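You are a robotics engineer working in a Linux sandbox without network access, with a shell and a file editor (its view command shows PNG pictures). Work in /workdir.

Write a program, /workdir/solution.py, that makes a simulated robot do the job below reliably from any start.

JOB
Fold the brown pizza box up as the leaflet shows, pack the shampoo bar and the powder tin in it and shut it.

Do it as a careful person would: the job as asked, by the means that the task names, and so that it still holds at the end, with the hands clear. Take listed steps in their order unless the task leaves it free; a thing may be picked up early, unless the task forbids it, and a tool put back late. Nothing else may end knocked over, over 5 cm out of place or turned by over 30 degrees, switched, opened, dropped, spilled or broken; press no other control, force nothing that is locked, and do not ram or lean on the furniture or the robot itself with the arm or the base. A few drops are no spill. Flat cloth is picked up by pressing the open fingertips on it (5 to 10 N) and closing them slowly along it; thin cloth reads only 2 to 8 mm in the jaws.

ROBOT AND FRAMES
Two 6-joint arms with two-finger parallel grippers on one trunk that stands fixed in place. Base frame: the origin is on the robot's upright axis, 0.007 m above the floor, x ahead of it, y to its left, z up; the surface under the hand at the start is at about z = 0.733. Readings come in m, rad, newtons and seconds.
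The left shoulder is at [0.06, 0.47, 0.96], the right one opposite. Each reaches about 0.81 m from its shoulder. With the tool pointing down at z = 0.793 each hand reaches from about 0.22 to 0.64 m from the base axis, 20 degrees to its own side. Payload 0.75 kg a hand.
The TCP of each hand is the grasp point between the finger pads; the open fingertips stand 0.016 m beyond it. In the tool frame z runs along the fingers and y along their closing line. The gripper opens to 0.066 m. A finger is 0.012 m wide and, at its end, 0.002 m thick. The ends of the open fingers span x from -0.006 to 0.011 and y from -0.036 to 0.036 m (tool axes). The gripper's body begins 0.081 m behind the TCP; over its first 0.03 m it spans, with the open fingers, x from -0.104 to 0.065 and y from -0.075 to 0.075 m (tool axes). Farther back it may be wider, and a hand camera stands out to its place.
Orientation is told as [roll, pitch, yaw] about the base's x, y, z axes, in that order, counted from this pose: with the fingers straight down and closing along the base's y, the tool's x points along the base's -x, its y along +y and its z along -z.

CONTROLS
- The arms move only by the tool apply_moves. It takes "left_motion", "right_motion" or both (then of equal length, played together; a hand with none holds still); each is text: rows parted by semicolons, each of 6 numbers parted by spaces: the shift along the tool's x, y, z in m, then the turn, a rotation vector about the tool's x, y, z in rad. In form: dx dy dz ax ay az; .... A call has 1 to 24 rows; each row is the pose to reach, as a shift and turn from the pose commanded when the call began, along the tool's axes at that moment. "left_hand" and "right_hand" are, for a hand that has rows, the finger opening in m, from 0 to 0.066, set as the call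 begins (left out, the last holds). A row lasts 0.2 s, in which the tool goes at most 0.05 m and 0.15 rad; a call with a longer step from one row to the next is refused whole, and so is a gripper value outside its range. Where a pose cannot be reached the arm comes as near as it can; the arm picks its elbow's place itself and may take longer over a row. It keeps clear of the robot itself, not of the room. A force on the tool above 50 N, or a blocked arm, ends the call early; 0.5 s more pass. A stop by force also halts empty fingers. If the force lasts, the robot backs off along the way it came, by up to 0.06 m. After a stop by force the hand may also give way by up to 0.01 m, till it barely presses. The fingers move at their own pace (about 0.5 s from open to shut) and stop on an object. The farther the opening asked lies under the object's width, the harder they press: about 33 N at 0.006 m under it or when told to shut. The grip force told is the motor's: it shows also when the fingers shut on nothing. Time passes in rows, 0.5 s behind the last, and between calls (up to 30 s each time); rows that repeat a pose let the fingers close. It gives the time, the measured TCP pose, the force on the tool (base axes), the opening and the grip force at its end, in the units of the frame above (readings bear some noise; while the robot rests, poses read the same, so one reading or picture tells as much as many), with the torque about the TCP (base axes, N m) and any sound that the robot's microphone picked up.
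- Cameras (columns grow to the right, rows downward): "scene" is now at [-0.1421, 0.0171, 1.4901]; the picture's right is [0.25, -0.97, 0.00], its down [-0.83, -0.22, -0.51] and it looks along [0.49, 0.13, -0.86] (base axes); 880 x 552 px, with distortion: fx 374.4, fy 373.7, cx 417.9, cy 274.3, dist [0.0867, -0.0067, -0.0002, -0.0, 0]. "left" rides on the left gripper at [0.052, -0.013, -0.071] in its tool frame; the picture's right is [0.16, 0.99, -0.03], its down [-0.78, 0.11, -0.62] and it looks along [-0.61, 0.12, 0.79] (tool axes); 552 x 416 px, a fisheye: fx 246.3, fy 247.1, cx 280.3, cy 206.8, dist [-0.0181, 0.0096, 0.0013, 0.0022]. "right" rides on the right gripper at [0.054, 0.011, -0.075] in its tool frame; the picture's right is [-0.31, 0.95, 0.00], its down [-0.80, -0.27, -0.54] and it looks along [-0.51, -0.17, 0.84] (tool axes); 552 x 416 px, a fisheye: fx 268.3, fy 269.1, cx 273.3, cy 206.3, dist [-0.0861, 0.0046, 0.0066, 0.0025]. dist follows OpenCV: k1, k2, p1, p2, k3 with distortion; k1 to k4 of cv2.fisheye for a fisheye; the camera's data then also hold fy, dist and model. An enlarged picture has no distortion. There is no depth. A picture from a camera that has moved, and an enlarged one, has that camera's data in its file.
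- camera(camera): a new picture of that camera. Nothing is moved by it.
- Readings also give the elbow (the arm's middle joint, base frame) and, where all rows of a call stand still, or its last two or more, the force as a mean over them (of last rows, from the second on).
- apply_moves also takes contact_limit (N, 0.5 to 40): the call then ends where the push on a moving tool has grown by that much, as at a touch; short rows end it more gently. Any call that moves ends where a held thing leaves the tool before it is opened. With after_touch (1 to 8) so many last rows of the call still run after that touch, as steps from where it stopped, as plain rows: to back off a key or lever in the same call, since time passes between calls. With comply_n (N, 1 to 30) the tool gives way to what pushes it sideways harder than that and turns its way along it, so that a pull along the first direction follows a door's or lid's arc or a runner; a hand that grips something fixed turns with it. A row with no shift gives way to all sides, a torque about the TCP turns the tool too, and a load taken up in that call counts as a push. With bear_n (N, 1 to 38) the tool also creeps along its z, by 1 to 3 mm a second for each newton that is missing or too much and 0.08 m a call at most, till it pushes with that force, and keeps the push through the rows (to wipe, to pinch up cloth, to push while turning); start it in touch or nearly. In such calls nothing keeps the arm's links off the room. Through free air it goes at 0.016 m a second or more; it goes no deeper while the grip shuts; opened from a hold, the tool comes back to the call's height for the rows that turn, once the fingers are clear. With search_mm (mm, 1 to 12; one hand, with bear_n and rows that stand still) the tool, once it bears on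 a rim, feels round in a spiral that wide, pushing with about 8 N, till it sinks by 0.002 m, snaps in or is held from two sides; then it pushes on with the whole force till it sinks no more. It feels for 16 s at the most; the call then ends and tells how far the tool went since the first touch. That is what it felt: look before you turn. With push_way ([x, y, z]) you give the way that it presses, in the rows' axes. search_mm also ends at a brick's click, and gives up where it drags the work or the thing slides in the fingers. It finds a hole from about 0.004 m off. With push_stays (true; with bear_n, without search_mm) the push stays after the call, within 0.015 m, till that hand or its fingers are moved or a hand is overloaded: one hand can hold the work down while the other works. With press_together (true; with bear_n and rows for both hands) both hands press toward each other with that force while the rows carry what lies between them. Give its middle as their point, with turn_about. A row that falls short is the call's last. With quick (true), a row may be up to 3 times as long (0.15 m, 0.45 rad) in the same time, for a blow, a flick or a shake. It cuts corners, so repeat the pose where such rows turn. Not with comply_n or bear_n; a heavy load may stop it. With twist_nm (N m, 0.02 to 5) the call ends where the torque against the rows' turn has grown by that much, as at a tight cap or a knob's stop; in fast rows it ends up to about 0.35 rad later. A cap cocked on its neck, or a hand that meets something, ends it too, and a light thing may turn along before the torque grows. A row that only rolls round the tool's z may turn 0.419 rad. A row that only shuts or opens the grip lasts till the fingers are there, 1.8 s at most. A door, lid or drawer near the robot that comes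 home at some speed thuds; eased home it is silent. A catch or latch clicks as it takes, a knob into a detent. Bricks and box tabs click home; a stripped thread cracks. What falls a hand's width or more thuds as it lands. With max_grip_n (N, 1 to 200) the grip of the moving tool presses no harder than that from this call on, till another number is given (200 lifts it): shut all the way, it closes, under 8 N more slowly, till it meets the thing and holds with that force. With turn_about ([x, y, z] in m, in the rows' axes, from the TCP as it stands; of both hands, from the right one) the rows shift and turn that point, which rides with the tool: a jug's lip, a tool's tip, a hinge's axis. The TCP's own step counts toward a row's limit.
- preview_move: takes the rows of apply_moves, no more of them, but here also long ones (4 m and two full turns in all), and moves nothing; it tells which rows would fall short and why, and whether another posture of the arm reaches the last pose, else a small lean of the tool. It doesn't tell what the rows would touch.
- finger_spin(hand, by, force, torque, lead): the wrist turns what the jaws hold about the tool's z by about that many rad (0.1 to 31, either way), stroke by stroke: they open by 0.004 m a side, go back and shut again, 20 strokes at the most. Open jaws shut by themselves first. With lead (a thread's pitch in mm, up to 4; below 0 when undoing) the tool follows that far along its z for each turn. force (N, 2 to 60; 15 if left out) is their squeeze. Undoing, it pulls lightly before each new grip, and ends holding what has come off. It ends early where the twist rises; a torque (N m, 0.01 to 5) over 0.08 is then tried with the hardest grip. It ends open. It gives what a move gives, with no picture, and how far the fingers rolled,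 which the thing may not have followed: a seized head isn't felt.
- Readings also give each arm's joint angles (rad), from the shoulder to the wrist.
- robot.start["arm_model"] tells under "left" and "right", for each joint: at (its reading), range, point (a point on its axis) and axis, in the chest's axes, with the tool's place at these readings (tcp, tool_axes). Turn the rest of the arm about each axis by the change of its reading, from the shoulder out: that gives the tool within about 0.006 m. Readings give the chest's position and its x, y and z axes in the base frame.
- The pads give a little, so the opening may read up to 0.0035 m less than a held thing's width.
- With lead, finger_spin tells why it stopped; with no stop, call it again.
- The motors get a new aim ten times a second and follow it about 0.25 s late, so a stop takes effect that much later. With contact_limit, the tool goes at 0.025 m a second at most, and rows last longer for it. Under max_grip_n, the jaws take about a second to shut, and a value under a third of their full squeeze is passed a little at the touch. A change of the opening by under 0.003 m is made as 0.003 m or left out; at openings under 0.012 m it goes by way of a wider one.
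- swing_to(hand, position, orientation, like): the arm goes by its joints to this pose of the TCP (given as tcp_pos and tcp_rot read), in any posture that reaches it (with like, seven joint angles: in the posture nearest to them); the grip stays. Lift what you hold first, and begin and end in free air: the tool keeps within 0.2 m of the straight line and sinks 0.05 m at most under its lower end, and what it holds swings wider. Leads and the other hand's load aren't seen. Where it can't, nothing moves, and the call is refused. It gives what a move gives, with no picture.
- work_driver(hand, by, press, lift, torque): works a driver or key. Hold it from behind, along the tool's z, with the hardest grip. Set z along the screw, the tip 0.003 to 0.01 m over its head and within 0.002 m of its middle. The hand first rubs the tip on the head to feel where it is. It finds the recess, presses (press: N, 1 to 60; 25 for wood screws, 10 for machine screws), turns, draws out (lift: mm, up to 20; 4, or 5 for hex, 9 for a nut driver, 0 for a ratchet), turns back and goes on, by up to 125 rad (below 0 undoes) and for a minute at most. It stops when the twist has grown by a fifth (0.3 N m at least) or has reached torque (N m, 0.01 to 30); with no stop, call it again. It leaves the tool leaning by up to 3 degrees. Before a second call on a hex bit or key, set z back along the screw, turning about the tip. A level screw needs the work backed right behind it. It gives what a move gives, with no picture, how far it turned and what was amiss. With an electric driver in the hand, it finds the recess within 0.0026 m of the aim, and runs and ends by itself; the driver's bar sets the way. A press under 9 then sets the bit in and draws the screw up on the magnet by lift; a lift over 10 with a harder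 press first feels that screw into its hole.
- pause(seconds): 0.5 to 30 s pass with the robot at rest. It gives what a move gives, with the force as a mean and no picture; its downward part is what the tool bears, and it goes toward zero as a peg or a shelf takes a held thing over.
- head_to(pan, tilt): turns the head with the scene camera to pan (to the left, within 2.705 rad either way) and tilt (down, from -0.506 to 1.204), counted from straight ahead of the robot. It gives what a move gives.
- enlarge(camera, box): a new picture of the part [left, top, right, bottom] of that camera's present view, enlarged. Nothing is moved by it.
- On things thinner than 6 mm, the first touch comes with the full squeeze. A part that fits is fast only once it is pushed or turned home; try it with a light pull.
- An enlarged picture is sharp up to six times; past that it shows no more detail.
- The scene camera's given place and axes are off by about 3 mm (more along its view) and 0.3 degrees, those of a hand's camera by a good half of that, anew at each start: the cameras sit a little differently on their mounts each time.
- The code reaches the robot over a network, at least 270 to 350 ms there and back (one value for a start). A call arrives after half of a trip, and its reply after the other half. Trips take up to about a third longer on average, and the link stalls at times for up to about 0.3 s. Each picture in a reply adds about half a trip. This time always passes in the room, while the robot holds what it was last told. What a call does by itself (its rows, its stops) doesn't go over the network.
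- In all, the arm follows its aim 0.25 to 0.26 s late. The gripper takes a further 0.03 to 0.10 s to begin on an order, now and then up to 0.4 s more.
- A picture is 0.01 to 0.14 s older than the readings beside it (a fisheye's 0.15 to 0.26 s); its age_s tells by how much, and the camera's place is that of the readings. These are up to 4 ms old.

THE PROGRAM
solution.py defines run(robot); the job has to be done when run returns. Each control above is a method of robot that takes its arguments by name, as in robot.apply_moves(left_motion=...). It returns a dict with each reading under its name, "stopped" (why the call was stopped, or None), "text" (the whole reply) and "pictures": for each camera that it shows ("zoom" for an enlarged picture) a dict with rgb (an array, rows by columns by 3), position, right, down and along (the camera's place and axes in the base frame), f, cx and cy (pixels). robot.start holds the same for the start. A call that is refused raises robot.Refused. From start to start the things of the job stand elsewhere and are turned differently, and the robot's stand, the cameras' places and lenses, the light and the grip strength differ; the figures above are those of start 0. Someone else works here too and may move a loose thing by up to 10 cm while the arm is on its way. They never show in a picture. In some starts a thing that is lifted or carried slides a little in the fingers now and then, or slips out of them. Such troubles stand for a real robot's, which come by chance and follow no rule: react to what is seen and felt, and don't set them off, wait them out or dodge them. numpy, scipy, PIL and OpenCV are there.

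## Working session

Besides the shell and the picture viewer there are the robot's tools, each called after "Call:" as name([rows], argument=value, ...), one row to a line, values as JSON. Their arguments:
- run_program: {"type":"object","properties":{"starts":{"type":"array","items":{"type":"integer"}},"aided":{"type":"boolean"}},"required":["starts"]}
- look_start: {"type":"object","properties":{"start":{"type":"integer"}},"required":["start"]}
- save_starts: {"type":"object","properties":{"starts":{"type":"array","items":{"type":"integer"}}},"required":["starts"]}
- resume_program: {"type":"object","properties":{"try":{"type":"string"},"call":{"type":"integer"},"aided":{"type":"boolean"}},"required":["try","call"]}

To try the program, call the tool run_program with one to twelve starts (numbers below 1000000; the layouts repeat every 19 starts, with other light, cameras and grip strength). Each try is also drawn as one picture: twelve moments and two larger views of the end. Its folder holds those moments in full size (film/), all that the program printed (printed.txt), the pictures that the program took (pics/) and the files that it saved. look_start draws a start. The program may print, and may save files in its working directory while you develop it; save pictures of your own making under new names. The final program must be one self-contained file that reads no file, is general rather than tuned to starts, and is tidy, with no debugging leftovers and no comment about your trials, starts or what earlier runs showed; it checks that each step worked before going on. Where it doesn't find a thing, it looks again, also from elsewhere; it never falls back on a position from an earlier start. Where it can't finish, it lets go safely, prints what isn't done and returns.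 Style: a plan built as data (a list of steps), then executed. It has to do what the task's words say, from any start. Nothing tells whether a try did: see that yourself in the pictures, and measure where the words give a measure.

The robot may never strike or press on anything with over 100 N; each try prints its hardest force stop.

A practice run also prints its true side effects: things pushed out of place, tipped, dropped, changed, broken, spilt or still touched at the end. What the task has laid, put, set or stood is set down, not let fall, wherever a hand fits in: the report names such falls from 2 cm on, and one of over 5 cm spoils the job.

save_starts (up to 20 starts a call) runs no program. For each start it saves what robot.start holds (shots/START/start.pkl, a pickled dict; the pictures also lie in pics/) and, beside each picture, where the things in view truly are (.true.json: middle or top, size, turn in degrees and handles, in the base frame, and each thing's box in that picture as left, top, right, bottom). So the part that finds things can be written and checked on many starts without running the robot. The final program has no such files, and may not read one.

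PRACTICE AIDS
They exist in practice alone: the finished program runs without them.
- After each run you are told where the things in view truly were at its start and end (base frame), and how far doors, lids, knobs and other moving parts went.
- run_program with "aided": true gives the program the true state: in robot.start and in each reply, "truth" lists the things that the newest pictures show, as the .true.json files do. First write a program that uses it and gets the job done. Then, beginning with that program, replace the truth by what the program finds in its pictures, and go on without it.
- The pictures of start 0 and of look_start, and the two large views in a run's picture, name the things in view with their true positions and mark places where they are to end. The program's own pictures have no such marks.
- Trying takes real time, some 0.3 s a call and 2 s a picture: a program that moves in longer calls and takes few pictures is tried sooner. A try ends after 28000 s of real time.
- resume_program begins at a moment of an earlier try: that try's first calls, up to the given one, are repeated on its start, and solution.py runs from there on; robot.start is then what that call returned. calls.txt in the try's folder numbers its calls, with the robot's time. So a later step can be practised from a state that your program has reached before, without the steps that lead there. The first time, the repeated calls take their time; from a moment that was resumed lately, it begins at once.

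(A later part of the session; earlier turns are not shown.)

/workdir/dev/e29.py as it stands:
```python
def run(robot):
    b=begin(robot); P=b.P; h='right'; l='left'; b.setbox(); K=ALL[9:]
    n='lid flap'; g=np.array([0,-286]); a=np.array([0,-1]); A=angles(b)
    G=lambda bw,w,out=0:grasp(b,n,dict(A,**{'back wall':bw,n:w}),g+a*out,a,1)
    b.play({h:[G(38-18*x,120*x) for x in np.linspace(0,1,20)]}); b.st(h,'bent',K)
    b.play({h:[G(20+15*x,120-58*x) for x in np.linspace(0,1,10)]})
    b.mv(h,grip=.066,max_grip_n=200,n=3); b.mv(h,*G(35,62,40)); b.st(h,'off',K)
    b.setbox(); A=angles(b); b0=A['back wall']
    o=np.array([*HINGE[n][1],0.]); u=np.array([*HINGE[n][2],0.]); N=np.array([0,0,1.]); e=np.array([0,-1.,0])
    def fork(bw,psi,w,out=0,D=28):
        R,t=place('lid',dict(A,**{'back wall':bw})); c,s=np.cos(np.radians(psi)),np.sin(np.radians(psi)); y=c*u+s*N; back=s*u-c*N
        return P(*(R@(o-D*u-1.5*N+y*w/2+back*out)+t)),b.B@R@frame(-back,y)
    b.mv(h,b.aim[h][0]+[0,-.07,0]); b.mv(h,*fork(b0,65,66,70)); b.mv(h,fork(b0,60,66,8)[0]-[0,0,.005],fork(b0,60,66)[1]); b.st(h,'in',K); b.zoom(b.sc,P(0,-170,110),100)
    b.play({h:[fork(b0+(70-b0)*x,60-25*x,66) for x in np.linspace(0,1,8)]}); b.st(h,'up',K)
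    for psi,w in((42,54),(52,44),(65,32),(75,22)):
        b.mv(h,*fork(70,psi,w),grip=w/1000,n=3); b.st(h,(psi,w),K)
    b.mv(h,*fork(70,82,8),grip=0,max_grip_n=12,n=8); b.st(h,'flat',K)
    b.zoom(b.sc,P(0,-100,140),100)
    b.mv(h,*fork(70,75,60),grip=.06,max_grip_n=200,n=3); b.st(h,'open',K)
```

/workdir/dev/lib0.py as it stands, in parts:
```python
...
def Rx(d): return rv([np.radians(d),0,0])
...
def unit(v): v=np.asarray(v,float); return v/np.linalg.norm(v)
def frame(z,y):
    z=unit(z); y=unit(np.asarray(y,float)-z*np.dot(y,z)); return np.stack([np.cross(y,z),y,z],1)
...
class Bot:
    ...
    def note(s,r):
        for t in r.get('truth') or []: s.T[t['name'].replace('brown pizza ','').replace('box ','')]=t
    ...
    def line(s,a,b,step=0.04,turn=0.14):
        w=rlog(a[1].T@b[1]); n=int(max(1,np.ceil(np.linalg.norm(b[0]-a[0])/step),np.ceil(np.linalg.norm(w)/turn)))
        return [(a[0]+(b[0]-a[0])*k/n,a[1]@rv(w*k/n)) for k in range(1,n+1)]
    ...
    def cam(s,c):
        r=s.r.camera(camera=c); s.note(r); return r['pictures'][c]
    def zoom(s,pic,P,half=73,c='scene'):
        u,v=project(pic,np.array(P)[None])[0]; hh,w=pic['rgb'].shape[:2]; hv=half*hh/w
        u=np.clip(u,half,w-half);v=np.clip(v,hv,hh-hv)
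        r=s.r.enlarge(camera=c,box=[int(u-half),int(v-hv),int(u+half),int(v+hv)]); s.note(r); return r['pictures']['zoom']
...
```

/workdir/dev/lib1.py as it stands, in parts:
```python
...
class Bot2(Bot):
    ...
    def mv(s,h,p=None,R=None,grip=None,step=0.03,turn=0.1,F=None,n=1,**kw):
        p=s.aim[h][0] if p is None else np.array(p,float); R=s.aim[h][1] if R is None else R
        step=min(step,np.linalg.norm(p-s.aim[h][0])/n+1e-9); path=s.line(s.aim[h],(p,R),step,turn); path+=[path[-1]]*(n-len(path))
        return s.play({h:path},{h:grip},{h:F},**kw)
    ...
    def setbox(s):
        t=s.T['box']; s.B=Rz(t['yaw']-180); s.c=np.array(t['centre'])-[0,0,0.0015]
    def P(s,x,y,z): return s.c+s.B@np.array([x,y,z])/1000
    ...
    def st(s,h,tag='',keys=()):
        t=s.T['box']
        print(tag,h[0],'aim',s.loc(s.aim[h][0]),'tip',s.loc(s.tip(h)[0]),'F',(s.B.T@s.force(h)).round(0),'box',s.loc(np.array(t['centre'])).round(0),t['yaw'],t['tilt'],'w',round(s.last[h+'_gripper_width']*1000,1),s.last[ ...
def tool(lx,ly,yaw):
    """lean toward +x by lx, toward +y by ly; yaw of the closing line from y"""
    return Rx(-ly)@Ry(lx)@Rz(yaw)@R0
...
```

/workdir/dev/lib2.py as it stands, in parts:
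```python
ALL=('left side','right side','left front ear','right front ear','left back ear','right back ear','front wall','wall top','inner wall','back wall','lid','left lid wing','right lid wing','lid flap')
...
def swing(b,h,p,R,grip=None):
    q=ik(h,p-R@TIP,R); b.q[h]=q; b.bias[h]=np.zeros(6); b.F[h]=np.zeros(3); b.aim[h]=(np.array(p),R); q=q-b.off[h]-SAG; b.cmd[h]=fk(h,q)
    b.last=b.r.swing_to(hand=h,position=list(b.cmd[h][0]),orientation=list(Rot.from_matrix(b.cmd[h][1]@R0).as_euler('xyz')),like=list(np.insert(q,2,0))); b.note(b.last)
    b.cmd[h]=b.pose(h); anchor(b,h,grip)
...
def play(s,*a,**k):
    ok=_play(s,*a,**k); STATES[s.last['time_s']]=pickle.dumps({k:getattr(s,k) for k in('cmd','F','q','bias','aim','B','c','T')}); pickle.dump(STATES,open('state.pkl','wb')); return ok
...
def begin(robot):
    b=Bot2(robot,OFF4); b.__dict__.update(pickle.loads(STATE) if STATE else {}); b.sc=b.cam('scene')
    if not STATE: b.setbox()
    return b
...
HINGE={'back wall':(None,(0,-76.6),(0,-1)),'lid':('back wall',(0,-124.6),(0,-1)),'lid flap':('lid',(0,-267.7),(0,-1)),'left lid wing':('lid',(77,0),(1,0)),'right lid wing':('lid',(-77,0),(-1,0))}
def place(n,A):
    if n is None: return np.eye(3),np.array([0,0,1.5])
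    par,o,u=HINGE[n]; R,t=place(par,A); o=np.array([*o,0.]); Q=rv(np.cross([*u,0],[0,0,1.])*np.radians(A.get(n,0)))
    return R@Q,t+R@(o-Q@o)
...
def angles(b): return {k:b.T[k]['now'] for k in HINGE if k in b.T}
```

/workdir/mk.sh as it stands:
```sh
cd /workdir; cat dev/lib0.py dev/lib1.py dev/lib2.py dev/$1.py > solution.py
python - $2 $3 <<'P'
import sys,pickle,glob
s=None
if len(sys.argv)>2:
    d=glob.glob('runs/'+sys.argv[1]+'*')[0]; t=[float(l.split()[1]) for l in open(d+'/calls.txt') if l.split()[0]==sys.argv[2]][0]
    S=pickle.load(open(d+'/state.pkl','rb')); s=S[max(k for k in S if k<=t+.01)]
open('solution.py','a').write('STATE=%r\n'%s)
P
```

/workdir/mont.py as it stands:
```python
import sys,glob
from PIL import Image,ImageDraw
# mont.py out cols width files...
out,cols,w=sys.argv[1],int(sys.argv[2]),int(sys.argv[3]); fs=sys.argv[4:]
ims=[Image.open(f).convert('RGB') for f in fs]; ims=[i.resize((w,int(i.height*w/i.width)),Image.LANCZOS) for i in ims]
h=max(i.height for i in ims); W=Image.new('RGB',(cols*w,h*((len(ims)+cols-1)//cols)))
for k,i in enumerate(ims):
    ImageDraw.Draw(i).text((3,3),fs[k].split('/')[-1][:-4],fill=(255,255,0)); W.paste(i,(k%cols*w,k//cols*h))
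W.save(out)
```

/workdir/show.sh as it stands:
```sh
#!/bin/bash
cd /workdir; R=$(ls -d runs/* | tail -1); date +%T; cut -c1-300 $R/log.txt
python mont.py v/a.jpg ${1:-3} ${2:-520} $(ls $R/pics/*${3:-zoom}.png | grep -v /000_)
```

Call:
resume_program(try="036_start4", call=361, aided=true)

```text
start 4: the program ran to its end; ended at 862 s after 17 calls; force stops 0; side effects: trial box lid is still touched; trial box roll is still touched; picture: runs/037_start4/film.png
truly, at the start (base frame, m): brown pizza box middle [0.344, -0.149, 0.746], turned 175.0 degrees; shampoo bar middle [0.433, 0.139, 0.759], turned 73.0 degrees; brown pizza box inside top [0.344, -0.151, 0.748], turned 175.0 degrees; powder tin middle [0.422, 0.228, 0.759], turned 35.0 degrees; brown pizza box right side middle [0.239, -0.14, 0.746], turned to -0.0 degrees (shut 90.0, open 0.0); brown pizza box front wall middle [0.353, -0.049, 0.746], turned to -0.0 degrees (shut 90.0, open 0.0); brown pizza box inner wall middle [0.358, 0.005, 0.746], turned to 0.0 degrees (shut 90.0, open 0.0); brown pizza box back wall middle [0.335, -0.25, 0.746], turned to -0.0 degrees (shut 90.0, open 0.0); brown pizza box right front ear middle [0.248, -0.038, 0.746], turned to -0.0 degrees (shut 90.0, open 0.0); brown pizza box wall top middle [0.356, -0.022, 0.746], turned to -0.0 degrees (shut 90.0, open 0.0); brown pizza box left side middle [0.449, -0.159, 0.746], turned to -0.0 degrees (shut 90.0, open 0.0); brown pizza box right back ear middle [0.23, -0.24, 0.746], turned to 0.0 degrees (shut 90.0, open 0.0); brown pizza box left front ear middle [0.458, -0.057, 0.746], turned to -0.0 degrees (shut 90.0, open 0.0); brown pizza box left back ear middle [0.44, -0.259, 0.746],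 turned to 0.0 degrees (shut 90.0, open 0.0); goods tray middle [0.444, 0.186, 0.751], turned 0.0 degrees; brown pizza box lid middle [0.326, -0.345, 0.746], turned to 0.0 degrees (shut 90.0, open 0.0)
truly, at the end (base frame, m): brown pizza box middle [0.387, -0.13, 0.746], turned -180.0 degrees; shampoo bar middle [0.433, 0.139, 0.759], turned 73.0 degrees; brown pizza box inside top [0.387, -0.132, 0.748], turned -180.0 degrees; powder tin middle [0.422, 0.228, 0.759], turned 35.0 degrees; brown pizza box lid flap middle [0.388, -0.251, 0.931], turned to 94.6 degrees (shut 90.0, open 0.0); brown pizza box wall top middle [0.387, -0.057, 0.794], turned to 94.8 degrees (shut 90.0, open 0.0); brown pizza box front wall middle [0.387, -0.054, 0.771], turned to 89.5 degrees (shut 90.0, open 0.0); brown pizza box inner wall middle [0.387, -0.06, 0.77], turned to 85.2 degrees (shut 90.0, open 0.0); brown pizza box right front ear middle [0.335, -0.057, 0.771], turned to 89.6 degrees (shut 90.0, open 0.0); brown pizza box lid middle [0.388, -0.248, 0.859], turned to 4.1 degrees (shut 90.0, open 0.0); brown pizza box left lid wing middle [0.465, -0.231, 0.867], turned to 89.4 degrees (shut 90.0, open 0.0); brown pizza box right lid wing middle [0.311, -0.232, 0.867], turned to 89.8 degrees (shut 90.0, open 0.0); brown pizza box left side middle [0.469, -0.13, 0.771], turned to 89.8 degrees (shut 90.0, open 0.0); brown pizza box right side middle [0.306, -0.131, 0.771], turned to 89.8 degrees (shut 90.0, open 0.0); brown pizza box left back ear middle [0.442, -0.204, 0.77], turned to 88.1 degrees (shut 90.0, open 0.0); brown pizza box right back ear middle [0.333, -0.205, 0.77], turned to 88.1 degrees (shut 90.0, open 0.0)
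truly, parts that move: brown pizza box right side turns from 90 (shut) to 0 (open) degrees: -0 at the start, -0 to 89.8 on the way, 89.8 at the end; brown pizza box front wall turns from 90 (shut) to 0 (open) degrees: -0 at the start, -0 to 90.6 on the way, 89.5 at the end; brown pizza box inner wall turns from 90 (shut) to 0 (open) degrees: 0 at the start, 0 to 85.2 on the way, 85.2 at the end; brown pizza box back wall turns from 90 (shut) to 0 (open) degrees: -0 at the start, -0 to 81.9 on the way, 68.1 at the end; brown pizza box right front ear turns from 90 (shut) to 0 (open) degrees: -0 at the start, -0 to 89.6 on the way, 89.6 at the end; brown pizza box wall top turns from 90 (shut) to 0 (open) degrees: -0 at the start, -0 to 94.8 on the way, 94.8 at the end; brown pizza box left side turns from 90 (shut) to 0 (open) degrees: -0 at the start, -0 to 89.8 on the way, 89.8 at the end; brown pizza box right back ear turns from 90 (shut) to 0 (open) degrees: 0 at the start, 0 to 89 on the way, 88.1 at the end
```

```bash
cd /workdir && ./show.sh 4 500 | sed 's/aim.*box/box/'
```

```text
10:32:33
bent r box [0. 0. 0.] -180.0 0 w 2.2 14.1 [21.3, 0.0, 89.4, 89.8, 117.4]
off r box [0. 0. 0.] -180.0 0 w 65.8 0.2 [35.3, -0.0, 89.4, 89.8, 59.0]
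in r box [0. 1. 2.] -180.0 0 w 65.8 0.0 [35.3, -0.0, 89.4, 89.8, 59.0]
up r box [0. 1. 2.] -180.0 0 w 65.8 0.3 [67.8, 4.2, 89.4, 89.8, 59.0]
(42, 54) r box [0. 1. 2.] -180.0 0 w 54.0 0.3 [67.5, 4.6, 89.4, 89.8, 65.0]
(52, 44) r box [0. 1. 2.] -180.0 0 w 44.2 0.8 [67.9, 5.5, 89.4, 89.8, 82.8]
(65, 32) r box [0. 1. 2.] -180.0 0 w 30.4 0.8 [67.6, 6.8, 89.4, 89.8, 109.9]
(75, 22) r box [0. 1. 2.] -180.0 0 w 20.6 1.9 [66.1, 7.2, 89.4, 89.8, 130.5]
flat r box [0. 1. 2.] -180.0 0 w 5.3 11.4 [68.1, 3.9, 89.4, 89.8, 172.0]
open r box [0. 1. 2.] -180.0 0 w 60.1 0.3 [68.1, 4.1, 89.4, 89.8, 94.7]
```

View /workdir/v/a.jpg

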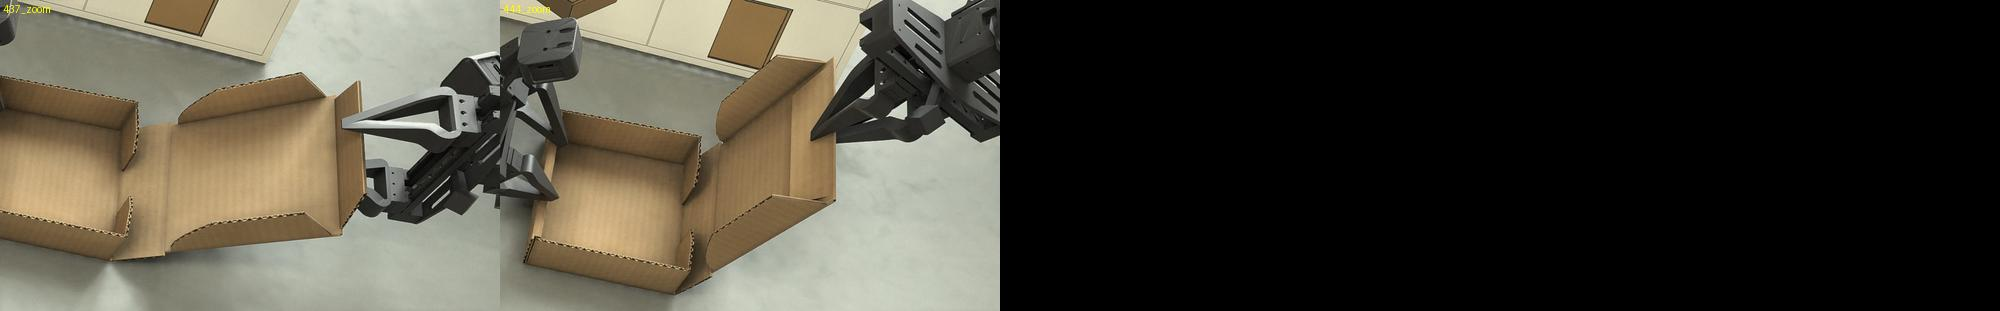

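```bash
cd /workdir && cat > dev/e30.py <<'E'
def run(robot):
    b=begin(robot); P=b.P; h='right'; l='left'; b.setbox(); K=ALL[9:]
    b.mv(h,b.aim[h][0]+[0,-.07,-.06],Rx(25)@b.aim[h][1],step=.015); b.mv(h,b.aim[h][0]+[0,-.07,0]); b.st(h,'off',K)
    def push(t,out=0,bmax=86):
        bw=min(t,bmax); R,o=place('lid',{'back wall':bw,'lid':t-bw})
        return P(*(o+R@[0,-245,-1.5-np.interp(t,[60,100,180],[5,3,1])-out])),b.B@tool(0,-np.interp(t,[50,180],[80,10]),-90)
    p,R=push(36,10); swing(b,h,p+[0,-.07,.02],R,grip=.06); b.mv(h,p+[0,-.04,0]); b.mv(h,p)
    for t0,t1 in((34,90),(90,120),(120,130),(130,140),(140,148)):
        b.play({h:[push(t) for t in np.linspace(t0,t1,int((t1-t0)/4)+2)]}); b.st(h,t1,K)
    b.zoom(b.sc,P(0,0,60),100)
    b.mv(l,F=(0,0,0),n=3); b.mv(l,P(0,80,60)); b.mv(l,P(0,150,90)); b.st(l,'off',K)
    for t0,t1 in((148,158),(158,163),(163,168),(168,174),(174,180)):
        b.play({h:[push(t) for t in np.linspace(t0,t1,int((t1-t0)/2)+2)]}); b.st(h,t1,K)
    for F in (3,8,15):
        b.mv(h,*push(180,0,90),F=(0,0,-F),n=4); b.st(h,F,K)
    b.mv(h,F=(0,0,0),n=3); b.mv(h,*push(180,60,90),step=.008); b.st(h,'up',K)
    b.zoom(b.sc,P(0,0,60),100); b.note(robot.pause(seconds=20)); b.cam('scene'); b.st(h,'later',K)
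E
./mk.sh e30 037 378; python dev/dry.py
```

```text
call 6 right {'table': np.float64(0.006)} [-0.4   0.7   2.07  1.19  1.52  0.35]
dry ok
```

```bash
cd /workdir && sed -i 's/\[80,10\]),-90)/[80,10]),90)/' dev/e30.py && ./mk.sh e30 037 378; python dev/dry.py
```

```text
dry ok
```

Call:
resume_program(try="037_start4", call=378, aided=true)

```text
start 4: the program ran to its end; ended at 930 s after 29 calls; force stops 0; side effects: trial box lid is still touched; picture: runs/038_start4/film.png
truly, at the start (base frame, m): brown pizza box middle [0.344, -0.149, 0.746], turned 175.0 degrees; shampoo bar middle [0.433, 0.139, 0.759], turned 73.0 degrees; brown pizza box inside top [0.344, -0.151, 0.748], turned 175.0 degrees; powder tin middle [0.422, 0.228, 0.759], turned 35.0 degrees; brown pizza box right side middle [0.239, -0.14, 0.746], turned to -0.0 degrees (shut 90.0, open 0.0); brown pizza box front wall middle [0.353, -0.049, 0.746], turned to -0.0 degrees (shut 90.0, open 0.0); brown pizza box inner wall middle [0.358, 0.005, 0.746], turned to 0.0 degrees (shut 90.0, open 0.0); brown pizza box back wall middle [0.335, -0.25, 0.746], turned to -0.0 degrees (shut 90.0, open 0.0); brown pizza box right front ear middle [0.248, -0.038, 0.746], turned to -0.0 degrees (shut 90.0, open 0.0); brown pizza box wall top middle [0.356, -0.022, 0.746], turned to -0.0 degrees (shut 90.0, open 0.0); brown pizza box left side middle [0.449, -0.159, 0.746], turned to -0.0 degrees (shut 90.0, open 0.0); brown pizza box right back ear middle [0.23, -0.24, 0.746], turned to 0.0 degrees (shut 90.0, open 0.0); brown pizza box left front ear middle [0.458, -0.057, 0.746], turned to -0.0 degrees (shut 90.0, open 0.0); brown pizza box left back ear middle [0.44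, -0.259, 0.746], turned to 0.0 degrees (shut 90.0, open 0.0); goods tray middle [0.444, 0.186, 0.751], turned 0.0 degrees; brown pizza box lid middle [0.326, -0.345, 0.746], turned to 0.0 degrees (shut 90.0, open 0.0)
truly, at the end (base frame, m): brown pizza box middle [0.386, -0.107, 0.746], turned 180.0 degrees; shampoo bar middle [0.433, 0.139, 0.759], turned 73.0 degrees; powder tin middle [0.422, 0.228, 0.759], turned 35.0 degrees; brown pizza box lid flap middle [0.386, -0.049, 0.876], turned to -9.4 degrees (shut 90.0, open 0.0); brown pizza box lid middle [0.386, -0.127, 0.829], turned to 67.2 degrees (shut 90.0, open 0.0); brown pizza box wall top middle [0.387, -0.034, 0.794], turned to 94.4 degrees (shut 90.0, open 0.0); brown pizza box right lid wing middle [0.309, -0.115, 0.815], turned to 89.3 degrees (shut 90.0, open 0.0); brown pizza box left lid wing middle [0.464, -0.115, 0.815], turned to 88.9 degrees (shut 90.0, open 0.0); brown pizza box front wall middle [0.387, -0.03, 0.771], turned to 89.4 degrees (shut 90.0, open 0.0); brown pizza box inner wall middle [0.386, -0.038, 0.77], turned to 84.7 degrees (shut 90.0, open 0.0); brown pizza box right front ear middle [0.334, -0.034, 0.771], turned to 89.6 degrees (shut 90.0, open 0.0); brown pizza box right side middle [0.305, -0.107, 0.771], turned to 89.8 degrees (shut 90.0, open 0.0); brown pizza box left side middle [0.468, -0.107, 0.771], turned to 89.8 degrees (shut 90.0, open 0.0); brown pizza box back wall middle [0.386, -0.187, 0.77], turned to 83.6 degrees (shut 90.0, open 0.0); brown pizza box right back ear middle [0.332, -0.181, 0.77], turned to 89.2 degrees (shut 90.0, open 0.0); brown pizza box left back ear middle [0.441, -0.181, 0.77], turned to 89.2 degrees (shut 90.0, open 0.0)
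truly, parts that move: brown pizza box right side turns from 90 (shut) to 0 (open) degrees: -0 at the start, -0 to 89.8 on the way, 89.8 at the end; brown pizza box front wall turns from 90 (shut) to 0 (open) degrees: -0 at the start, -0 to 89.7 on the way, 89.4 at the end; brown pizza box inner wall turns from 90 (shut) to 0 (open) degrees: 0 at the start, 0 to 85.5 on the way, 84.7 at the end; brown pizza box back wall turns from 90 (shut) to 0 (open) degrees: -0 at the start, -0 to 90.5 on the way, 83.6 at the end; brown pizza box right front ear turns from 90 (shut) to 0 (open) degrees: -0 at the start, -0 to 89.8 on the way, 89.6 at the end; brown pizza box wall top turns from 90 (shut) to 0 (open) degrees: -0 at the start, -0 to 94.9 on the way, 94.4 at the end; brown pizza box left side turns from 90 (shut) to 0 (open) degrees: -0 at the start, -0 to 89.8 on the way, 89.8 at the end; brown pizza box right back ear turns from 90 (shut) to 0 (open) degrees: 0 at the start, 0 to 90 on the way, 89.2 at the end
```

```bash
cd /workdir && ./show.sh 2 700 | sed 's/aim.*tip/tip/'
```

```text
10:36:42
off r tip [   0.6 -249.2  112.5] F [-3.  2.  2.] box [0. 0. 2.] -180.0 0 w 60.0 0.1 [37.6, -1.0, 89.4, 89.8, 72.9]
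anchor r 870.4 [ 0.4 -2.5 -1.7]
90 r tip [ -0.6 -89.  171.2] F [ 0. -1. -4.] box [0. 0. 2.] -180.0 0 w 60.0 0.1 [83.4, 6.9, 89.4, 89.8, 75.0]
120 r tip [ -0.5 -28.6 154.6] F [-5. -4.  1.] box [0. 0. 2.] -180.0 0 w 60.0 0.3 [90.5, 26.4, 89.4, 89.8, 75.0]
130 r tip [ -0.9 -11.5 143.1] F [-4. -4.  1.] box [0. 0. 2.] -180.0 0 w 60.0 0.0 [90.5, 36.4, 89.4, 89.8, 75.1]
140 r tip [ -0.7   5.2 128.4] F [-5. -5.  0.] box [0. 0. 2.] -180.0 0 w 60.0 0.3 [90.5, 47.2, 89.4, 89.8, 75.1]
148 r tip [ -1.   15.9 115. ] F [-7. -5.  1.] box [0. 0. 2.] -180.0 0 w 60.0 0.2 [90.5, 55.6, 89.4, 89.8, 75.1]
off l tip [  1.8 151.3  90.3] F [ 5. -6. -4.] box [0. 1. 2.] -180.0 0 w 66.0 0.0 [90.5, 55.4, 89.4, 89.7, 75.1]
158 r tip [-0.8 26.3 95.7] F [-3. -4.  2.] box [0. 2. 2.] -180.0 0 w 60.0 0.0 [90.5, 66.0, 89.4, 89.7, 75.1]
163 r tip [-0.9 29.7 86.2] F [-5. -5.  2.] box [0. 2. 2.] -180.0 0 w 60.0 0.2 [90.5, 71.2, 89.4, 89.7, 75.1]
168 r tip [-0.6 33.  76.1] F [-5. -6.  1.] box [0. 2. 2.] -180.0 0 w 59.8 0.1 [90.5, 76.7, 89.4, 89.7, 74.6]
174 r tip [-0.4 35.1 64.7] F [-5. -5.  4.] box [0. 3. 2.] -180.0 0 w 60.0 0.1 [90.5, 82.8, 89.3, 89.7, 55.3]
180 r tip [ 0.4 36.9 56.5] F [-5. -6.  8.] box [1. 4. 2.] -180.0 0 w 60.1 0.7 [90.5, 87.2, 89.3, 89.7, 19.6]
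3 r tip [ 1.3 38.5 54. ] F [-5. -6.  8.] box [2. 5. 2.] -180.0 0 w 60.1 0.5 [90.5, 88.6, 89.3, 89.7, -2.4]
8 r tip [ 1.3 38.6 53.7] F [ 4.  2. 16.] box [2. 5. 2.] -180.0 0 w 60.0 0.4 [90.5, 88.7, 89.3, 89.7, -4.4]
15 r tip [-1.2 35.7 46.3] F [ 3.  3. 15.] box [0. 5. 2.] -180.0 0 w 60.3 0.6 [87.5, 95.7, 89.0, 89.4, -66.2]
up r tip [ -1.3  37.5 108.1] F [ 1. -1. -3.] box [-1. 23.  2.] 180.0 0 w 60.0 0.0 [83.6, 67.3, 89.0, 89.4, -9.4]
later r tip [ -1.3  37.5 108.1] F [ 1. -1. -3.] box [-1. 23.  2.] 180.0 0 w 60.0 0.0 [83.6, 67.2, 88.9, 89.3, -9.4]
```

View /workdir/v/a.jpg

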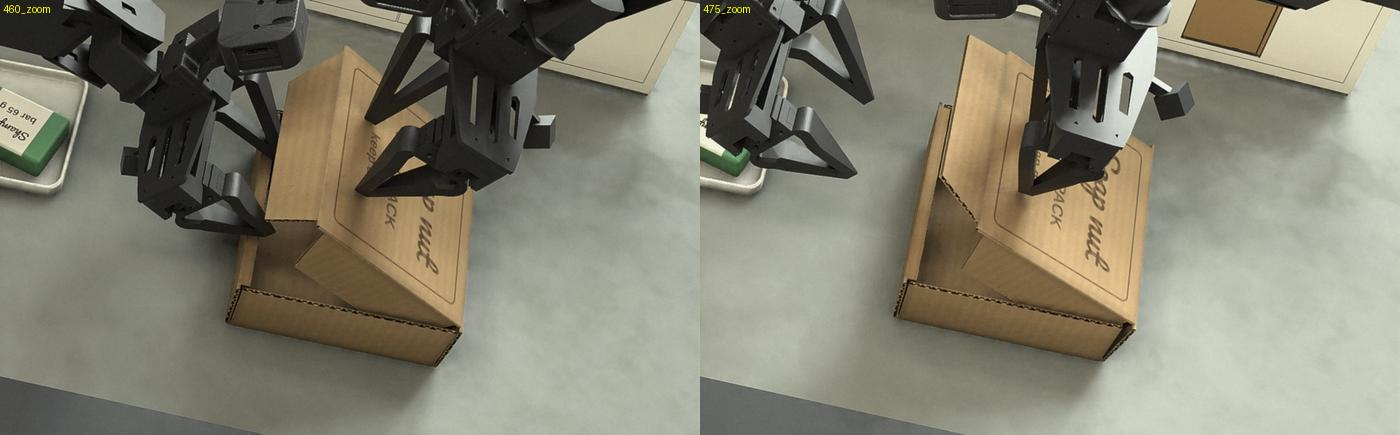

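```bash
cd /workdir && python - <<'E'
s=open('dev/e30.py').read()
f=open('dev/e29.py').read()
fork=f[f.index("    o=np.array([*HINGE"):f.index("    b.mv(h,b.aim[h][0]+[0,-.07,0])")]
s=s.replace("""    b.mv(h,b.aim[h][0]+[0,-.07,-.06],Rx(25)@b.aim[h][1],step=.015); b.mv(h,b.aim[h][0]+[0,-.07,0]); b.st(h,'off',K)
""","    n='lid flap'; A={}\n"+fork+"""    b.mv(h,*fork(70,82,8),grip=0,max_grip_n=12,n=6); b.mv(h,n=16); b.st(h,'flat',K)
    b.mv(h,*fork(70,78,62),grip=.066,max_grip_n=200,n=3)
    b.play({h:[fork(x,78,66) for x in np.linspace(70,36,8)]}); b.mv(h,*fork(36,78,66,60),step=.015); b.st(h,'off',K)
""")
open('dev/e30.py','w').write(s)
E
./mk.sh e30 037 378; python dev/dry.py
```

```text
dry ok
```

Call:
resume_program(try="037_start4", call=378, aided=true)

```text
start 4: the program ran to its end; ended at 938 s after 32 calls; force stops 0; side effects: trial box lid is still touched; picture: runs/039_start4/film.png
truly, at the start (base frame, m): brown pizza box middle [0.344, -0.149, 0.746], turned 175.0 degrees; shampoo bar middle [0.433, 0.139, 0.759], turned 73.0 degrees; brown pizza box inside top [0.344, -0.151, 0.748], turned 175.0 degrees; powder tin middle [0.422, 0.228, 0.759], turned 35.0 degrees; brown pizza box right side middle [0.239, -0.14, 0.746], turned to -0.0 degrees (shut 90.0, open 0.0); brown pizza box front wall middle [0.353, -0.049, 0.746], turned to -0.0 degrees (shut 90.0, open 0.0); brown pizza box inner wall middle [0.358, 0.005, 0.746], turned to 0.0 degrees (shut 90.0, open 0.0); brown pizza box back wall middle [0.335, -0.25, 0.746], turned to -0.0 degrees (shut 90.0, open 0.0); brown pizza box right front ear middle [0.248, -0.038, 0.746], turned to -0.0 degrees (shut 90.0, open 0.0); brown pizza box wall top middle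 [0.356, -0.022, 0.746], turned to -0.0 degrees (shut 90.0, open 0.0); brown pizza box left side middle [0.449, -0.159, 0.746], turned to -0.0 degrees (shut 90.0, open 0.0); brown pizza box right back ear middle [0.23, -0.24, 0.746], turned to 0.0 degrees (shut 90.0, open 0.0); brown pizza box left front ear middle [0.458, -0.057, 0.746], turned to -0.0 degrees (shut 90.0, open 0.0); brown pizza box left back ear middle [0.44, -0.259, 0.746], turned to 0.0 degrees (shut 90.0, open 0.0); goods tray middle [0.444, 0.186, 0.751], turned 0.0 degrees; brown pizza box lid middle [0.326, -0.345, 0.746], turned to 0.0 degrees (shut 90.0, open 0.0)
truly, at the end (base frame, m): brown pizza box middle [0.387, -0.098, 0.746], turned 180.0 degrees; shampoo bar middle [0.433, 0.139, 0.759], turned 73.0 degrees; brown pizza box inside top [0.387, -0.1, 0.748], turned 180.0 degrees; powder tin middle [0.422, 0.228, 0.759], turned 35.0 degrees; brown pizza box lid flap middle [0.387, -0.047, 0.852], turned to 87.5 degrees (shut 90.0, open 0.0); brown pizza box lid middle [0.387, -0.119, 0.831], turned to 65.7 degrees (shut 90.0, open 0.0); brown pizza box wall top middle [0.387, -0.025, 0.794], turned to 95.0 degrees (shut 90.0, open 0.0); brown pizza box front wall middle [0.387, -0.021, 0.771], turned to 89.4 degrees (shut 90.0, open 0.0); brown pizza box right lid wing middle [0.31, -0.107, 0.817], turned to 89.6 degrees (shut 90.0, open 0.0); brown pizza box left lid wing middle [0.464, -0.107, 0.817], turned to 89.2 degrees (shut 90.0, open 0.0); brown pizza box inner wall middle [0.387, -0.029, 0.77], turned to 84.1 degrees (shut 90.0, open 0.0); brown pizza box right front ear middle [0.335, -0.025, 0.771], turned to 89.6 degrees (shut 90.0, open 0.0); brown pizza box right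 side middle [0.305, -0.098, 0.771], turned to 89.8 degrees (shut 90.0, open 0.0); brown pizza box left side middle [0.469, -0.099, 0.771], turned to 89.8 degrees (shut 90.0, open 0.0); brown pizza box back wall middle [0.387, -0.178, 0.77], turned to 83.2 degrees (shut 90.0, open 0.0); brown pizza box right back ear middle [0.332, -0.172, 0.77], turned to 89.1 degrees (shut 90.0, open 0.0)
truly, parts that move: brown pizza box right side turns from 90 (shut) to 0 (open) degrees: -0 at the start, -0 to 89.8 on the way, 89.8 at the end; brown pizza box front wall turns from 90 (shut) to 0 (open) degrees: -0 at the start, -0 to 89.6 on the way, 89.4 at the end; brown pizza box inner wall turns from 90 (shut) to 0 (open) degrees: 0 at the start, 0 to 85.2 on the way, 84.1 at the end; brown pizza box back wall turns from 90 (shut) to 0 (open) degrees: -0 at the start, -0 to 90.5 on the way, 83.2 at the end; brown pizza box right front ear turns from 90 (shut) to 0 (open) degrees: -0 at the start, -0 to 89.6 on the way, 89.6 at the end; brown pizza box wall top turns from 90 (shut) to 0 (open) degrees: -0 at the start, -0 to 95.1 on the way, 95 at the end; brown pizza box left side turns from 90 (shut) to 0 (open) degrees: -0 at the start, -0 to 89.8 on the way, 89.8 at the end; brown pizza box right back ear turns from 90 (shut) to 0 (open) degrees: 0 at the start, 0 to 90 on the way, 89.1 at the end
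```

```bash
cd /workdir && ./show.sh 2 700 | sed 's/aim.*tip/tip/'
```

```text
10:39:56
flat r tip [   1.4 -134.1  159.2] F [-4. -3.  4.] box [ 1. -0.  2.] -180.0 0 w 37.9 10.6 [65.3, -1.1, 89.4, 89.8, 113.7]
off r tip [   0.5 -249.5  152.5] F [ 0.  1. -4.] box [ 1. -0.  2.] -180.0 0 w 66.0 0.1 [65.3, 0.3, 89.4, 89.8, 94.4]
anchor r 878.4 [ 0.9 -3.  -0.9]
90 r tip [ -2.1 -87.6 170. ] F [-0. -1. -4.] box [0. 0. 2.] -180.0 0 w 60.0 0.0 [83.7, 6.8, 89.4, 89.8, 94.4]
120 r tip [ -0.3 -27.4 153.6] F [-5. -3.  1.] box [0. 0. 2.] -180.0 0 w 60.0 0.1 [90.5, 27.1, 89.4, 89.8, 94.4]
130 r tip [ -0.3  -9.5 142.2] F [-5. -4.  1.] box [0. 0. 2.] -180.0 0 w 60.0 0.1 [90.5, 37.4, 89.4, 89.7, 94.4]
140 r tip [  0.1   5.3 128. ] F [-4. -3.  0.] box [0. 0. 2.] -180.0 0 w 60.0 0.3 [90.5, 47.5, 89.4, 89.7, 94.4]
148 r tip [ -0.3  16.4 113.6] F [-5. -4.  2.] box [0. 0. 2.] -180.0 0 w 59.8 0.0 [90.5, 56.3, 89.4, 89.7, 94.3]
off l tip [  1.4 149.8  89.5] F [ 5. -5. -3.] box [0. 3. 2.] 180.0 0 w 66.0 0.0 [90.5, 55.6, 89.3, 89.7, 94.2]
158 r tip [-0.7 27.3 94.9] F [-4. -5.  1.] box [0. 5. 2.] -180.0 0 w 59.8 0.1 [90.5, 66.0, 89.3, 89.7, 94.2]
163 r tip [-0.8 30.7 85.5] F [-4. -4.  2.] box [0. 5. 2.] -180.0 0 w 59.8 0.0 [90.5, 71.2, 89.3, 89.7, 94.1]
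168 r tip [ 1.8 35.3 81.6] F [-4. -6.  8.] box [2. 8. 2.] 180.0 0 w 60.1 0.5 [90.5, 73.4, 89.3, 89.7, 94.0]
174 r tip [ 5.9 42.1 81.8] F [-5. -7. 19.] box [ 6. 15.  2.] 180.0 0 w 60.4 0.7 [90.4, 73.5, 89.3, 89.7, 93.6]
180 r tip [ 8.9 47.2 82.3] F [ -7. -11.  29.] box [ 9. 20.  2.] 180.0 0 w 60.6 1.6 [90.5, 73.4, 89.3, 89.7, 93.6]
3 r tip [10.3 49.3 82.5] F [ -8. -12.  32.] box [10. 22.  2.] 180.0 0 w 60.6 1.7 [90.5, 73.4, 89.3, 89.7, 93.5]
8 r tip [ 9.9 49.  82.3] F [-3. -7. 36.] box [10. 22.  2.] 180.0 0 w 59.8 0.1 [90.2, 73.8, 89.3, 89.7, 93.0]
15 r tip [10.1 46.  81. ] F [-1. -5. 44.] box [10. 22.  2.] 180.0 0 w 60.1 0.2 [85.8, 78.6, 89.3, 89.7, 87.3]
up r tip [ -1.   39.4 108.3] F [ 1. -0. -4.] box [ 0. 31.  2.] 180.0 0 w 60.0 0.1 [83.3, 65.9, 89.2, 89.6, 87.5]
later r tip [ -1.   39.4 108.3] F [ 1. -0. -4.] box [ 0. 32.  2.] 180.0 0 w 60.0 0.1 [83.2, 65.7, 89.2, 89.6, 87.5]
```

View /workdir/v/a.jpg

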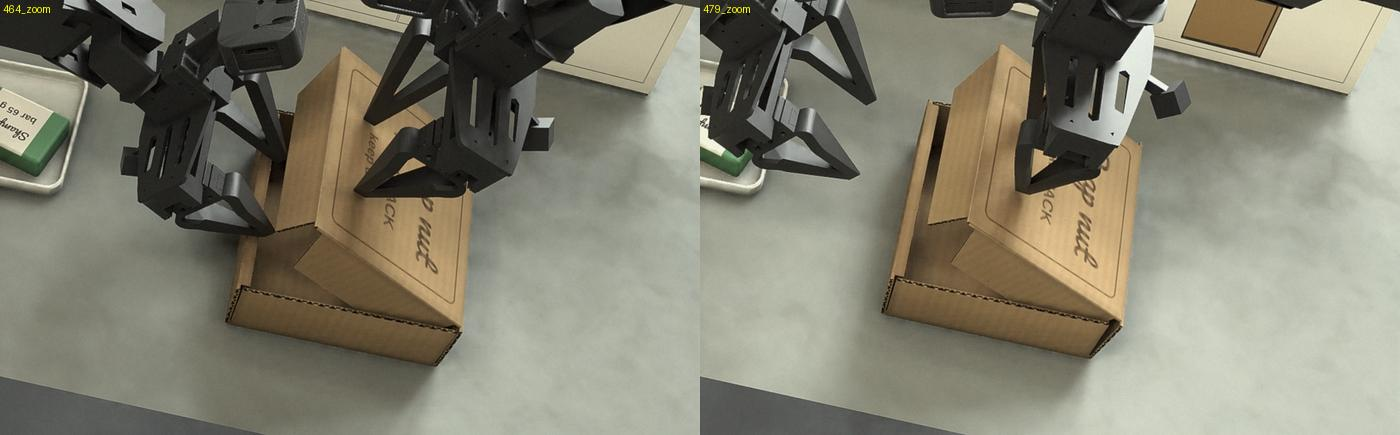

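```bash
cd /workdir && tail -4 runs/037_start4/calls.txt; ./mk.sh e30 037 376; python dev/dry.py
```

```text
375 857.2 s apply_moves
376 859.7 s apply_moves
377 860.0 s enlarge
378 861.8 s apply_moves
dry ok
```

Call:
resume_program(try="037_start4", call=376, aided=true)

```text
start 4: the program ran to its end; ended at 936 s after 32 calls; force stops 0; side effects: trial box lid is still touched; picture: runs/040_start4/film.png
truly, at the start (base frame, m): brown pizza box middle [0.344, -0.149, 0.746], turned 175.0 degrees; shampoo bar middle [0.433, 0.139, 0.759], turned 73.0 degrees; brown pizza box inside top [0.344, -0.151, 0.748], turned 175.0 degrees; powder tin middle [0.422, 0.228, 0.759], turned 35.0 degrees; brown pizza box right side middle [0.239, -0.14, 0.746], turned to -0.0 degrees (shut 90.0, open 0.0); brown pizza box front wall middle [0.353, -0.049, 0.746], turned to -0.0 degrees (shut 90.0, open 0.0); brown pizza box inner wall middle [0.358, 0.005, 0.746], turned to 0.0 degrees (shut 90.0, open 0.0); brown pizza box back wall middle [0.335, -0.25, 0.746], turned to -0.0 degrees (shut 90.0, open 0.0); brown pizza box right front ear middle [0.248, -0.038, 0.746], turned to -0.0 degrees (shut 90.0, open 0.0); brown pizza box wall top middle [0.356, -0.022, 0.746], turned to -0.0 degrees (shut 90.0, open 0.0); brown pizza box left side middle [0.449, -0.159, 0.746], turned to -0.0 degrees (shut 90.0, open 0.0); brown pizza box right back ear middle [0.23, -0.24, 0.746], turned to 0.0 degrees (shut 90.0, open 0.0); brown pizza box left front ear middle [0.458, -0.057, 0.746], turned to -0.0 degrees (shut 90.0, open 0.0); brown pizza box left back ear middle [0.44, -0.259, 0.746], turned to 0.0 degrees (shut 90.0, open 0.0); goods tray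 middle [0.444, 0.186, 0.751], turned 0.0 degrees; brown pizza box lid middle [0.326, -0.345, 0.746], turned to 0.0 degrees (shut 90.0, open 0.0)
truly, at the end (base frame, m): brown pizza box middle [0.388, -0.105, 0.746], turned 179.0 degrees; shampoo bar middle [0.433, 0.139, 0.759], turned 73.0 degrees; powder tin middle [0.422, 0.228, 0.759], turned 35.0 degrees; brown pizza box lid flap middle [0.388, -0.057, 0.847], turned to 102.1 degrees (shut 90.0, open 0.0); brown pizza box lid middle [0.387, -0.125, 0.83], turned to 66.5 degrees (shut 90.0, open 0.0); brown pizza box wall top middle [0.389, -0.032, 0.794], turned to 94.3 degrees (shut 90.0, open 0.0); brown pizza box right lid wing middle [0.31, -0.112, 0.816], turned to 89.7 degrees (shut 90.0, open 0.0); brown pizza box left lid wing middle [0.465, -0.115, 0.816], turned to 89.3 degrees (shut 90.0, open 0.0); brown pizza box front wall middle [0.389, -0.028, 0.771], turned to 89.4 degrees (shut 90.0, open 0.0); brown pizza box inner wall middle [0.389, -0.035, 0.77], turned to 84.8 degrees (shut 90.0, open 0.0); brown pizza box right front ear middle [0.336, -0.031, 0.771], turned to 89.6 degrees (shut 90.0, open 0.0); brown pizza box right side middle [0.306, -0.104, 0.771], turned to 89.8 degrees (shut 90.0, open 0.0); brown pizza box left side middle [0.469, -0.106, 0.771], turned to 89.8 degrees (shut 90.0, open 0.0); brown pizza box back wall middle [0.386, -0.184, 0.77], turned to 83.4 degrees (shut 90.0, open 0.0); brown pizza box right back ear middle [0.332, -0.178, 0.77], turned to 89.1 degrees (shut 90.0, open 0.0); brown pizza box left back ear middle [0.441, -0.18, 0.77], turned to 89.1 degrees (shut 90.0, open 0.0)
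truly, parts that move: brown pizza box right side turns from 90 (shut) to 0 (open) degrees: -0 at the start, -0 to 89.8 on the way, 89.8 at the end; brown pizza box front wall turns from 90 (shut) to 0 (open) degrees: -0 at the start, -0 to 89.7 on the way, 89.4 at the end; brown pizza box inner wall turns from 90 (shut) to 0 (open) degrees: 0 at the start, 0 to 85.5 on the way, 84.8 at the end; brown pizza box back wall turns from 90 (shut) to 0 (open) degrees: -0 at the start, -0 to 90.5 on the way, 83.4 at the end; brown pizza box right front ear turns from 90 (shut) to 0 (open) degrees: -0 at the start, -0 to 89.8 on the way, 89.6 at the end; brown pizza box wall top turns from 90 (shut) to 0 (open) degrees: -0 at the start, -0 to 94.9 on the way, 94.3 at the end; brown pizza box left side turns from 90 (shut) to 0 (open) degrees: -0 at the start, -0 to 89.8 on the way, 89.8 at the end; brown pizza box right back ear turns from 90 (shut) to 0 (open) degrees: 0 at the start, 0 to 90 on the way, 89.1 at the end
```

```bash
cd /workdir && ./show.sh 2 700 | sed 's/aim.*tip/tip/'
```

```text
10:43:43
flat r tip [   2.5 -133.3  163.7] F [-3. -5.  1.] box [0. 0. 2.] -180.0 0 w 5.3 11.2 [68.1, 3.9, 89.4, 89.8, 172.0]
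off r tip [   1.3 -249.   151.8] F [-0.  1. -4.] box [0. 0. 2.] -180.0 0 w 66.0 0.1 [68.1, 0.4, 89.4, 89.8, 102.7]
anchor r 876.1 [-0.1 -1.8 -1.9]
90 r tip [ -0.9 -89.9 170.7] F [-0. -1. -4.] box [0. 0. 2.] -180.0 0 w 60.0 0.0 [83.0, 6.8, 89.4, 89.8, 102.7]
120 r tip [  0.9 -29.  155.8] F [-5. -4.  0.] box [0. 0. 2.] -180.0 0 w 59.8 0.1 [90.5, 26.0, 89.4, 89.8, 102.7]
130 r tip [  1.   -9.5 143.7] F [-5. -4.  2.] box [0. 0. 2.] -180.0 0 w 60.0 0.1 [90.5, 37.0, 89.4, 89.8, 102.7]
140 r tip [  1.6   5.1 128.8] F [-4. -3.  0.] box [0. 0. 2.] -180.0 0 w 60.0 0.3 [90.5, 47.2, 89.4, 89.7, 102.6]
148 r tip [  1.6  14.8 115.9] F [-5. -4.  2.] box [0. 0. 2.] -180.0 0 w 59.8 0.0 [90.5, 55.0, 89.4, 89.7, 102.5]
off l tip [  1.1 151.3  89.9] F [ 5. -5. -3.] box [0. 1. 2.] 180.0 0 w 66.0 0.0 [90.5, 54.9, 89.4, 89.7, 102.5]
158 r tip [ 1.2 25.1 95.9] F [-3. -4.  2.] box [0. 2. 2.] 180.0 0 w 59.8 0.0 [90.5, 65.8, 89.3, 89.7, 102.4]
163 r tip [ 1.5 29.3 85.9] F [-6. -5.  1.] box [0. 3. 2.] 180.0 0 w 60.0 0.5 [90.5, 71.1, 89.3, 89.7, 102.3]
168 r tip [ 1.2 32.4 76. ] F [-2. -3.  2.] box [0. 3. 2.] 180.0 0 w 60.0 0.1 [90.5, 76.7, 89.3, 89.7, 102.2]
174 r tip [ 1.3 34.6 63.5] F [-5. -6.  2.] box [1. 3. 2.] 179.0 0 w 60.0 0.4 [90.5, 83.4, 89.3, 89.7, 102.2]
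180 r tip [ 1.5 35.3 51.3] F [-4. -4.  2.] box [1. 3. 2.] 179.0 0 w 59.8 0.0 [90.5, 90.2, 89.3, 89.7, 102.1]
3 r tip [ 1.1 35.4 46.7] F [-5. -6.  3.] box [0. 3. 2.] 179.0 0 w 59.8 0.1 [90.5, 92.6, 89.3, 89.7, 102.1]
8 r tip [ 1.1 35.8 46.4] F [-0. -2.  8.] box [0. 4. 2.] 179.0 0 w 59.8 0.0 [90.5, 92.6, 89.3, 89.7, 102.1]
15 r tip [ 0.8 35.8 46.2] F [ 2.  1. 14.] box [0. 3. 2.] 179.0 0 w 60.0 0.0 [90.5, 92.6, 89.3, 89.7, 102.5]
up r tip [  1.2  38.2 109.6] F [ 1.  0. -4.] box [ 1. 25.  2.] 179.0 0 w 60.0 0.0 [83.4, 66.6, 89.3, 89.7, 102.1]
later r tip [  1.2  38.2 109.6] F [ 1.  0. -4.] box [ 1. 25.  2.] 179.0 0 w 60.0 0.0 [83.4, 66.5, 89.3, 89.7, 102.1]
```

View /workdir/v/a.jpg

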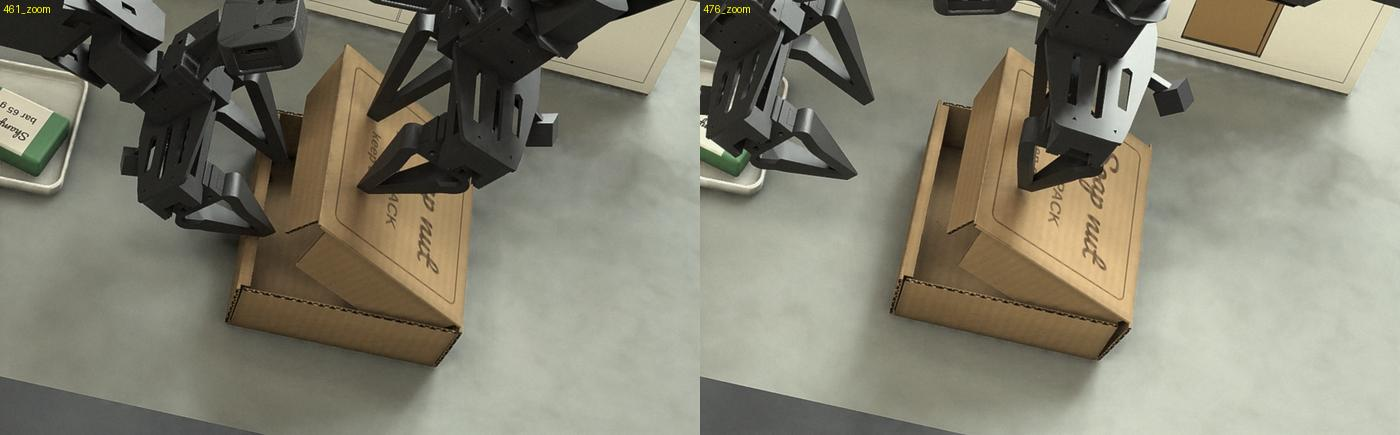

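```bash
cd /workdir && cat > dev/e31.py <<'E'
def run(robot):
    b=begin(robot); P=b.P; h='right'; l='left'; b.setbox(); K=ALL[9:]
    b.mv(h,b.aim[h][0]+[0,-.07,0.02])
    def lid(t,n='lid',f=0): bw=min(t,90); return place(n,{'back wall':bw,'lid':t-bw,'lid flap':f})
    def push(t,out=0,d=95):
        R,o=lid(t)
        return P(*(o+R@[0,-124.6-d,-1.5-np.interp(t,[60,100,180],[5,3,1])-out])),b.B@tool(0,-np.interp(t,[50,180],[80,10]),90)
    p,R=push(36,10); swing(b,h,p+[0,-.1,.02],R,grip=.06); b.mv(h,p+[0,-.07,0]); b.mv(h,p)
    b.play({h:[push(t) for t in np.linspace(34,152,24)]}); b.st(h,152,K)
    b.play({h:[push(t) for t in np.linspace(152,75,16)]}); b.st(h,'free',K); b.setbox()
    b.zoom(b.sc,P(0,-40,90),110)
    A=angles(b); t0=max(100,A['back wall']+A['lid'])
    def straddle(t,out=0,w=60):
        R,o=lid(t); a=np.array([0,-80,35.]); D=np.arange(20,70,.1); C=o+(R@np.array([0*D,-124.6-D,0*D-2.5])).T
        c=C[np.argmin(abs(np.linalg.norm(C-a,axis=1)-w))]; y=unit(c-a); z=np.array([0,y[2],-y[1]])
        return P(*((a+c)/2-z*out)),b.B@frame(z,y)
    p,R=straddle(125,0); swing(b,h,p+[0,-.07,.01],R,grip=.06); b.mv(h,p+[0,-.04,0]); b.mv(h,p,step=.008); b.st(h,'straddle',K)
    b.play({h:[straddle(t) for t in np.linspace(125,155,8)]}); b.st(h,155,K)
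    b.mv(l,F=(0,0,0),n=3); b.mv(l,P(0,80,58)); b.mv(l,P(0,120,65)); b.mv(l,P(0,115,120),b.B@tool(0,55,-90)); b.st(l,'off',K); b.setbox()
    def tuck(t,f,s=20):
        R,o=lid(t,'lid flap',f); return P(*(o+R@[0,-267.7-s,-3.5])),b.B@tool(0,55,-90)
    b.mv(l,*tuck(155,25)); b.st(l,'near',K)
    b.play({l:[tuck(155,f) for f in np.linspace(25,85,6)]},F={l:b.B@[0,-2,-1]}); b.st(l,85,K)
    b.play({l:[tuck(155,f) for f in np.linspace(85,108,4)],h:[straddle(155)]*4},F={l:b.B@[0,-4,-1],h:b.B@[0,3,0]}); b.st(l,108,K)
    b.zoom(b.sc,P(0,0,60),100)
    for t0,t1 in((155,161),(161,165),(165,169)):
        T=np.linspace(t0,t1,4); b.play({l:[tuck(t,108) for t in T],h:[straddle(t) for t in T]}); b.st(l,t1,K)
    b.play({l:b.line(b.aim[l],(P(0,90,66),b.aim[l][1]),.006),h:[straddle(169)]},F={l:(0,0,0),h:(0,0,-2)}); b.st(l,'back',K)
    b.mv(l,P(0,90,100)); b.mv(l,P(0,50,90)); b.mv(l,P(0,52,54),step=.006); b.mv(l,F=(0,0,-8),n=4); b.st(l,'press',K)
    b.mv(h,*straddle(169,60),F=(0,0,0)); b.note(robot.pause(seconds=10)); b.st(l,'held',K)
    b.mv(l,F=(0,0,0),n=3); b.mv(l,P(0,55,130),step=.008); b.st(l,'up',K)
    b.zoom(b.sc,P(0,0,60),100); b.note(robot.pause(seconds=30)); b.cam('scene'); b.st(h,'later',K)
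E
./mk.sh e31 037 365; python dev/dry.py
```

```text
dry ok
```

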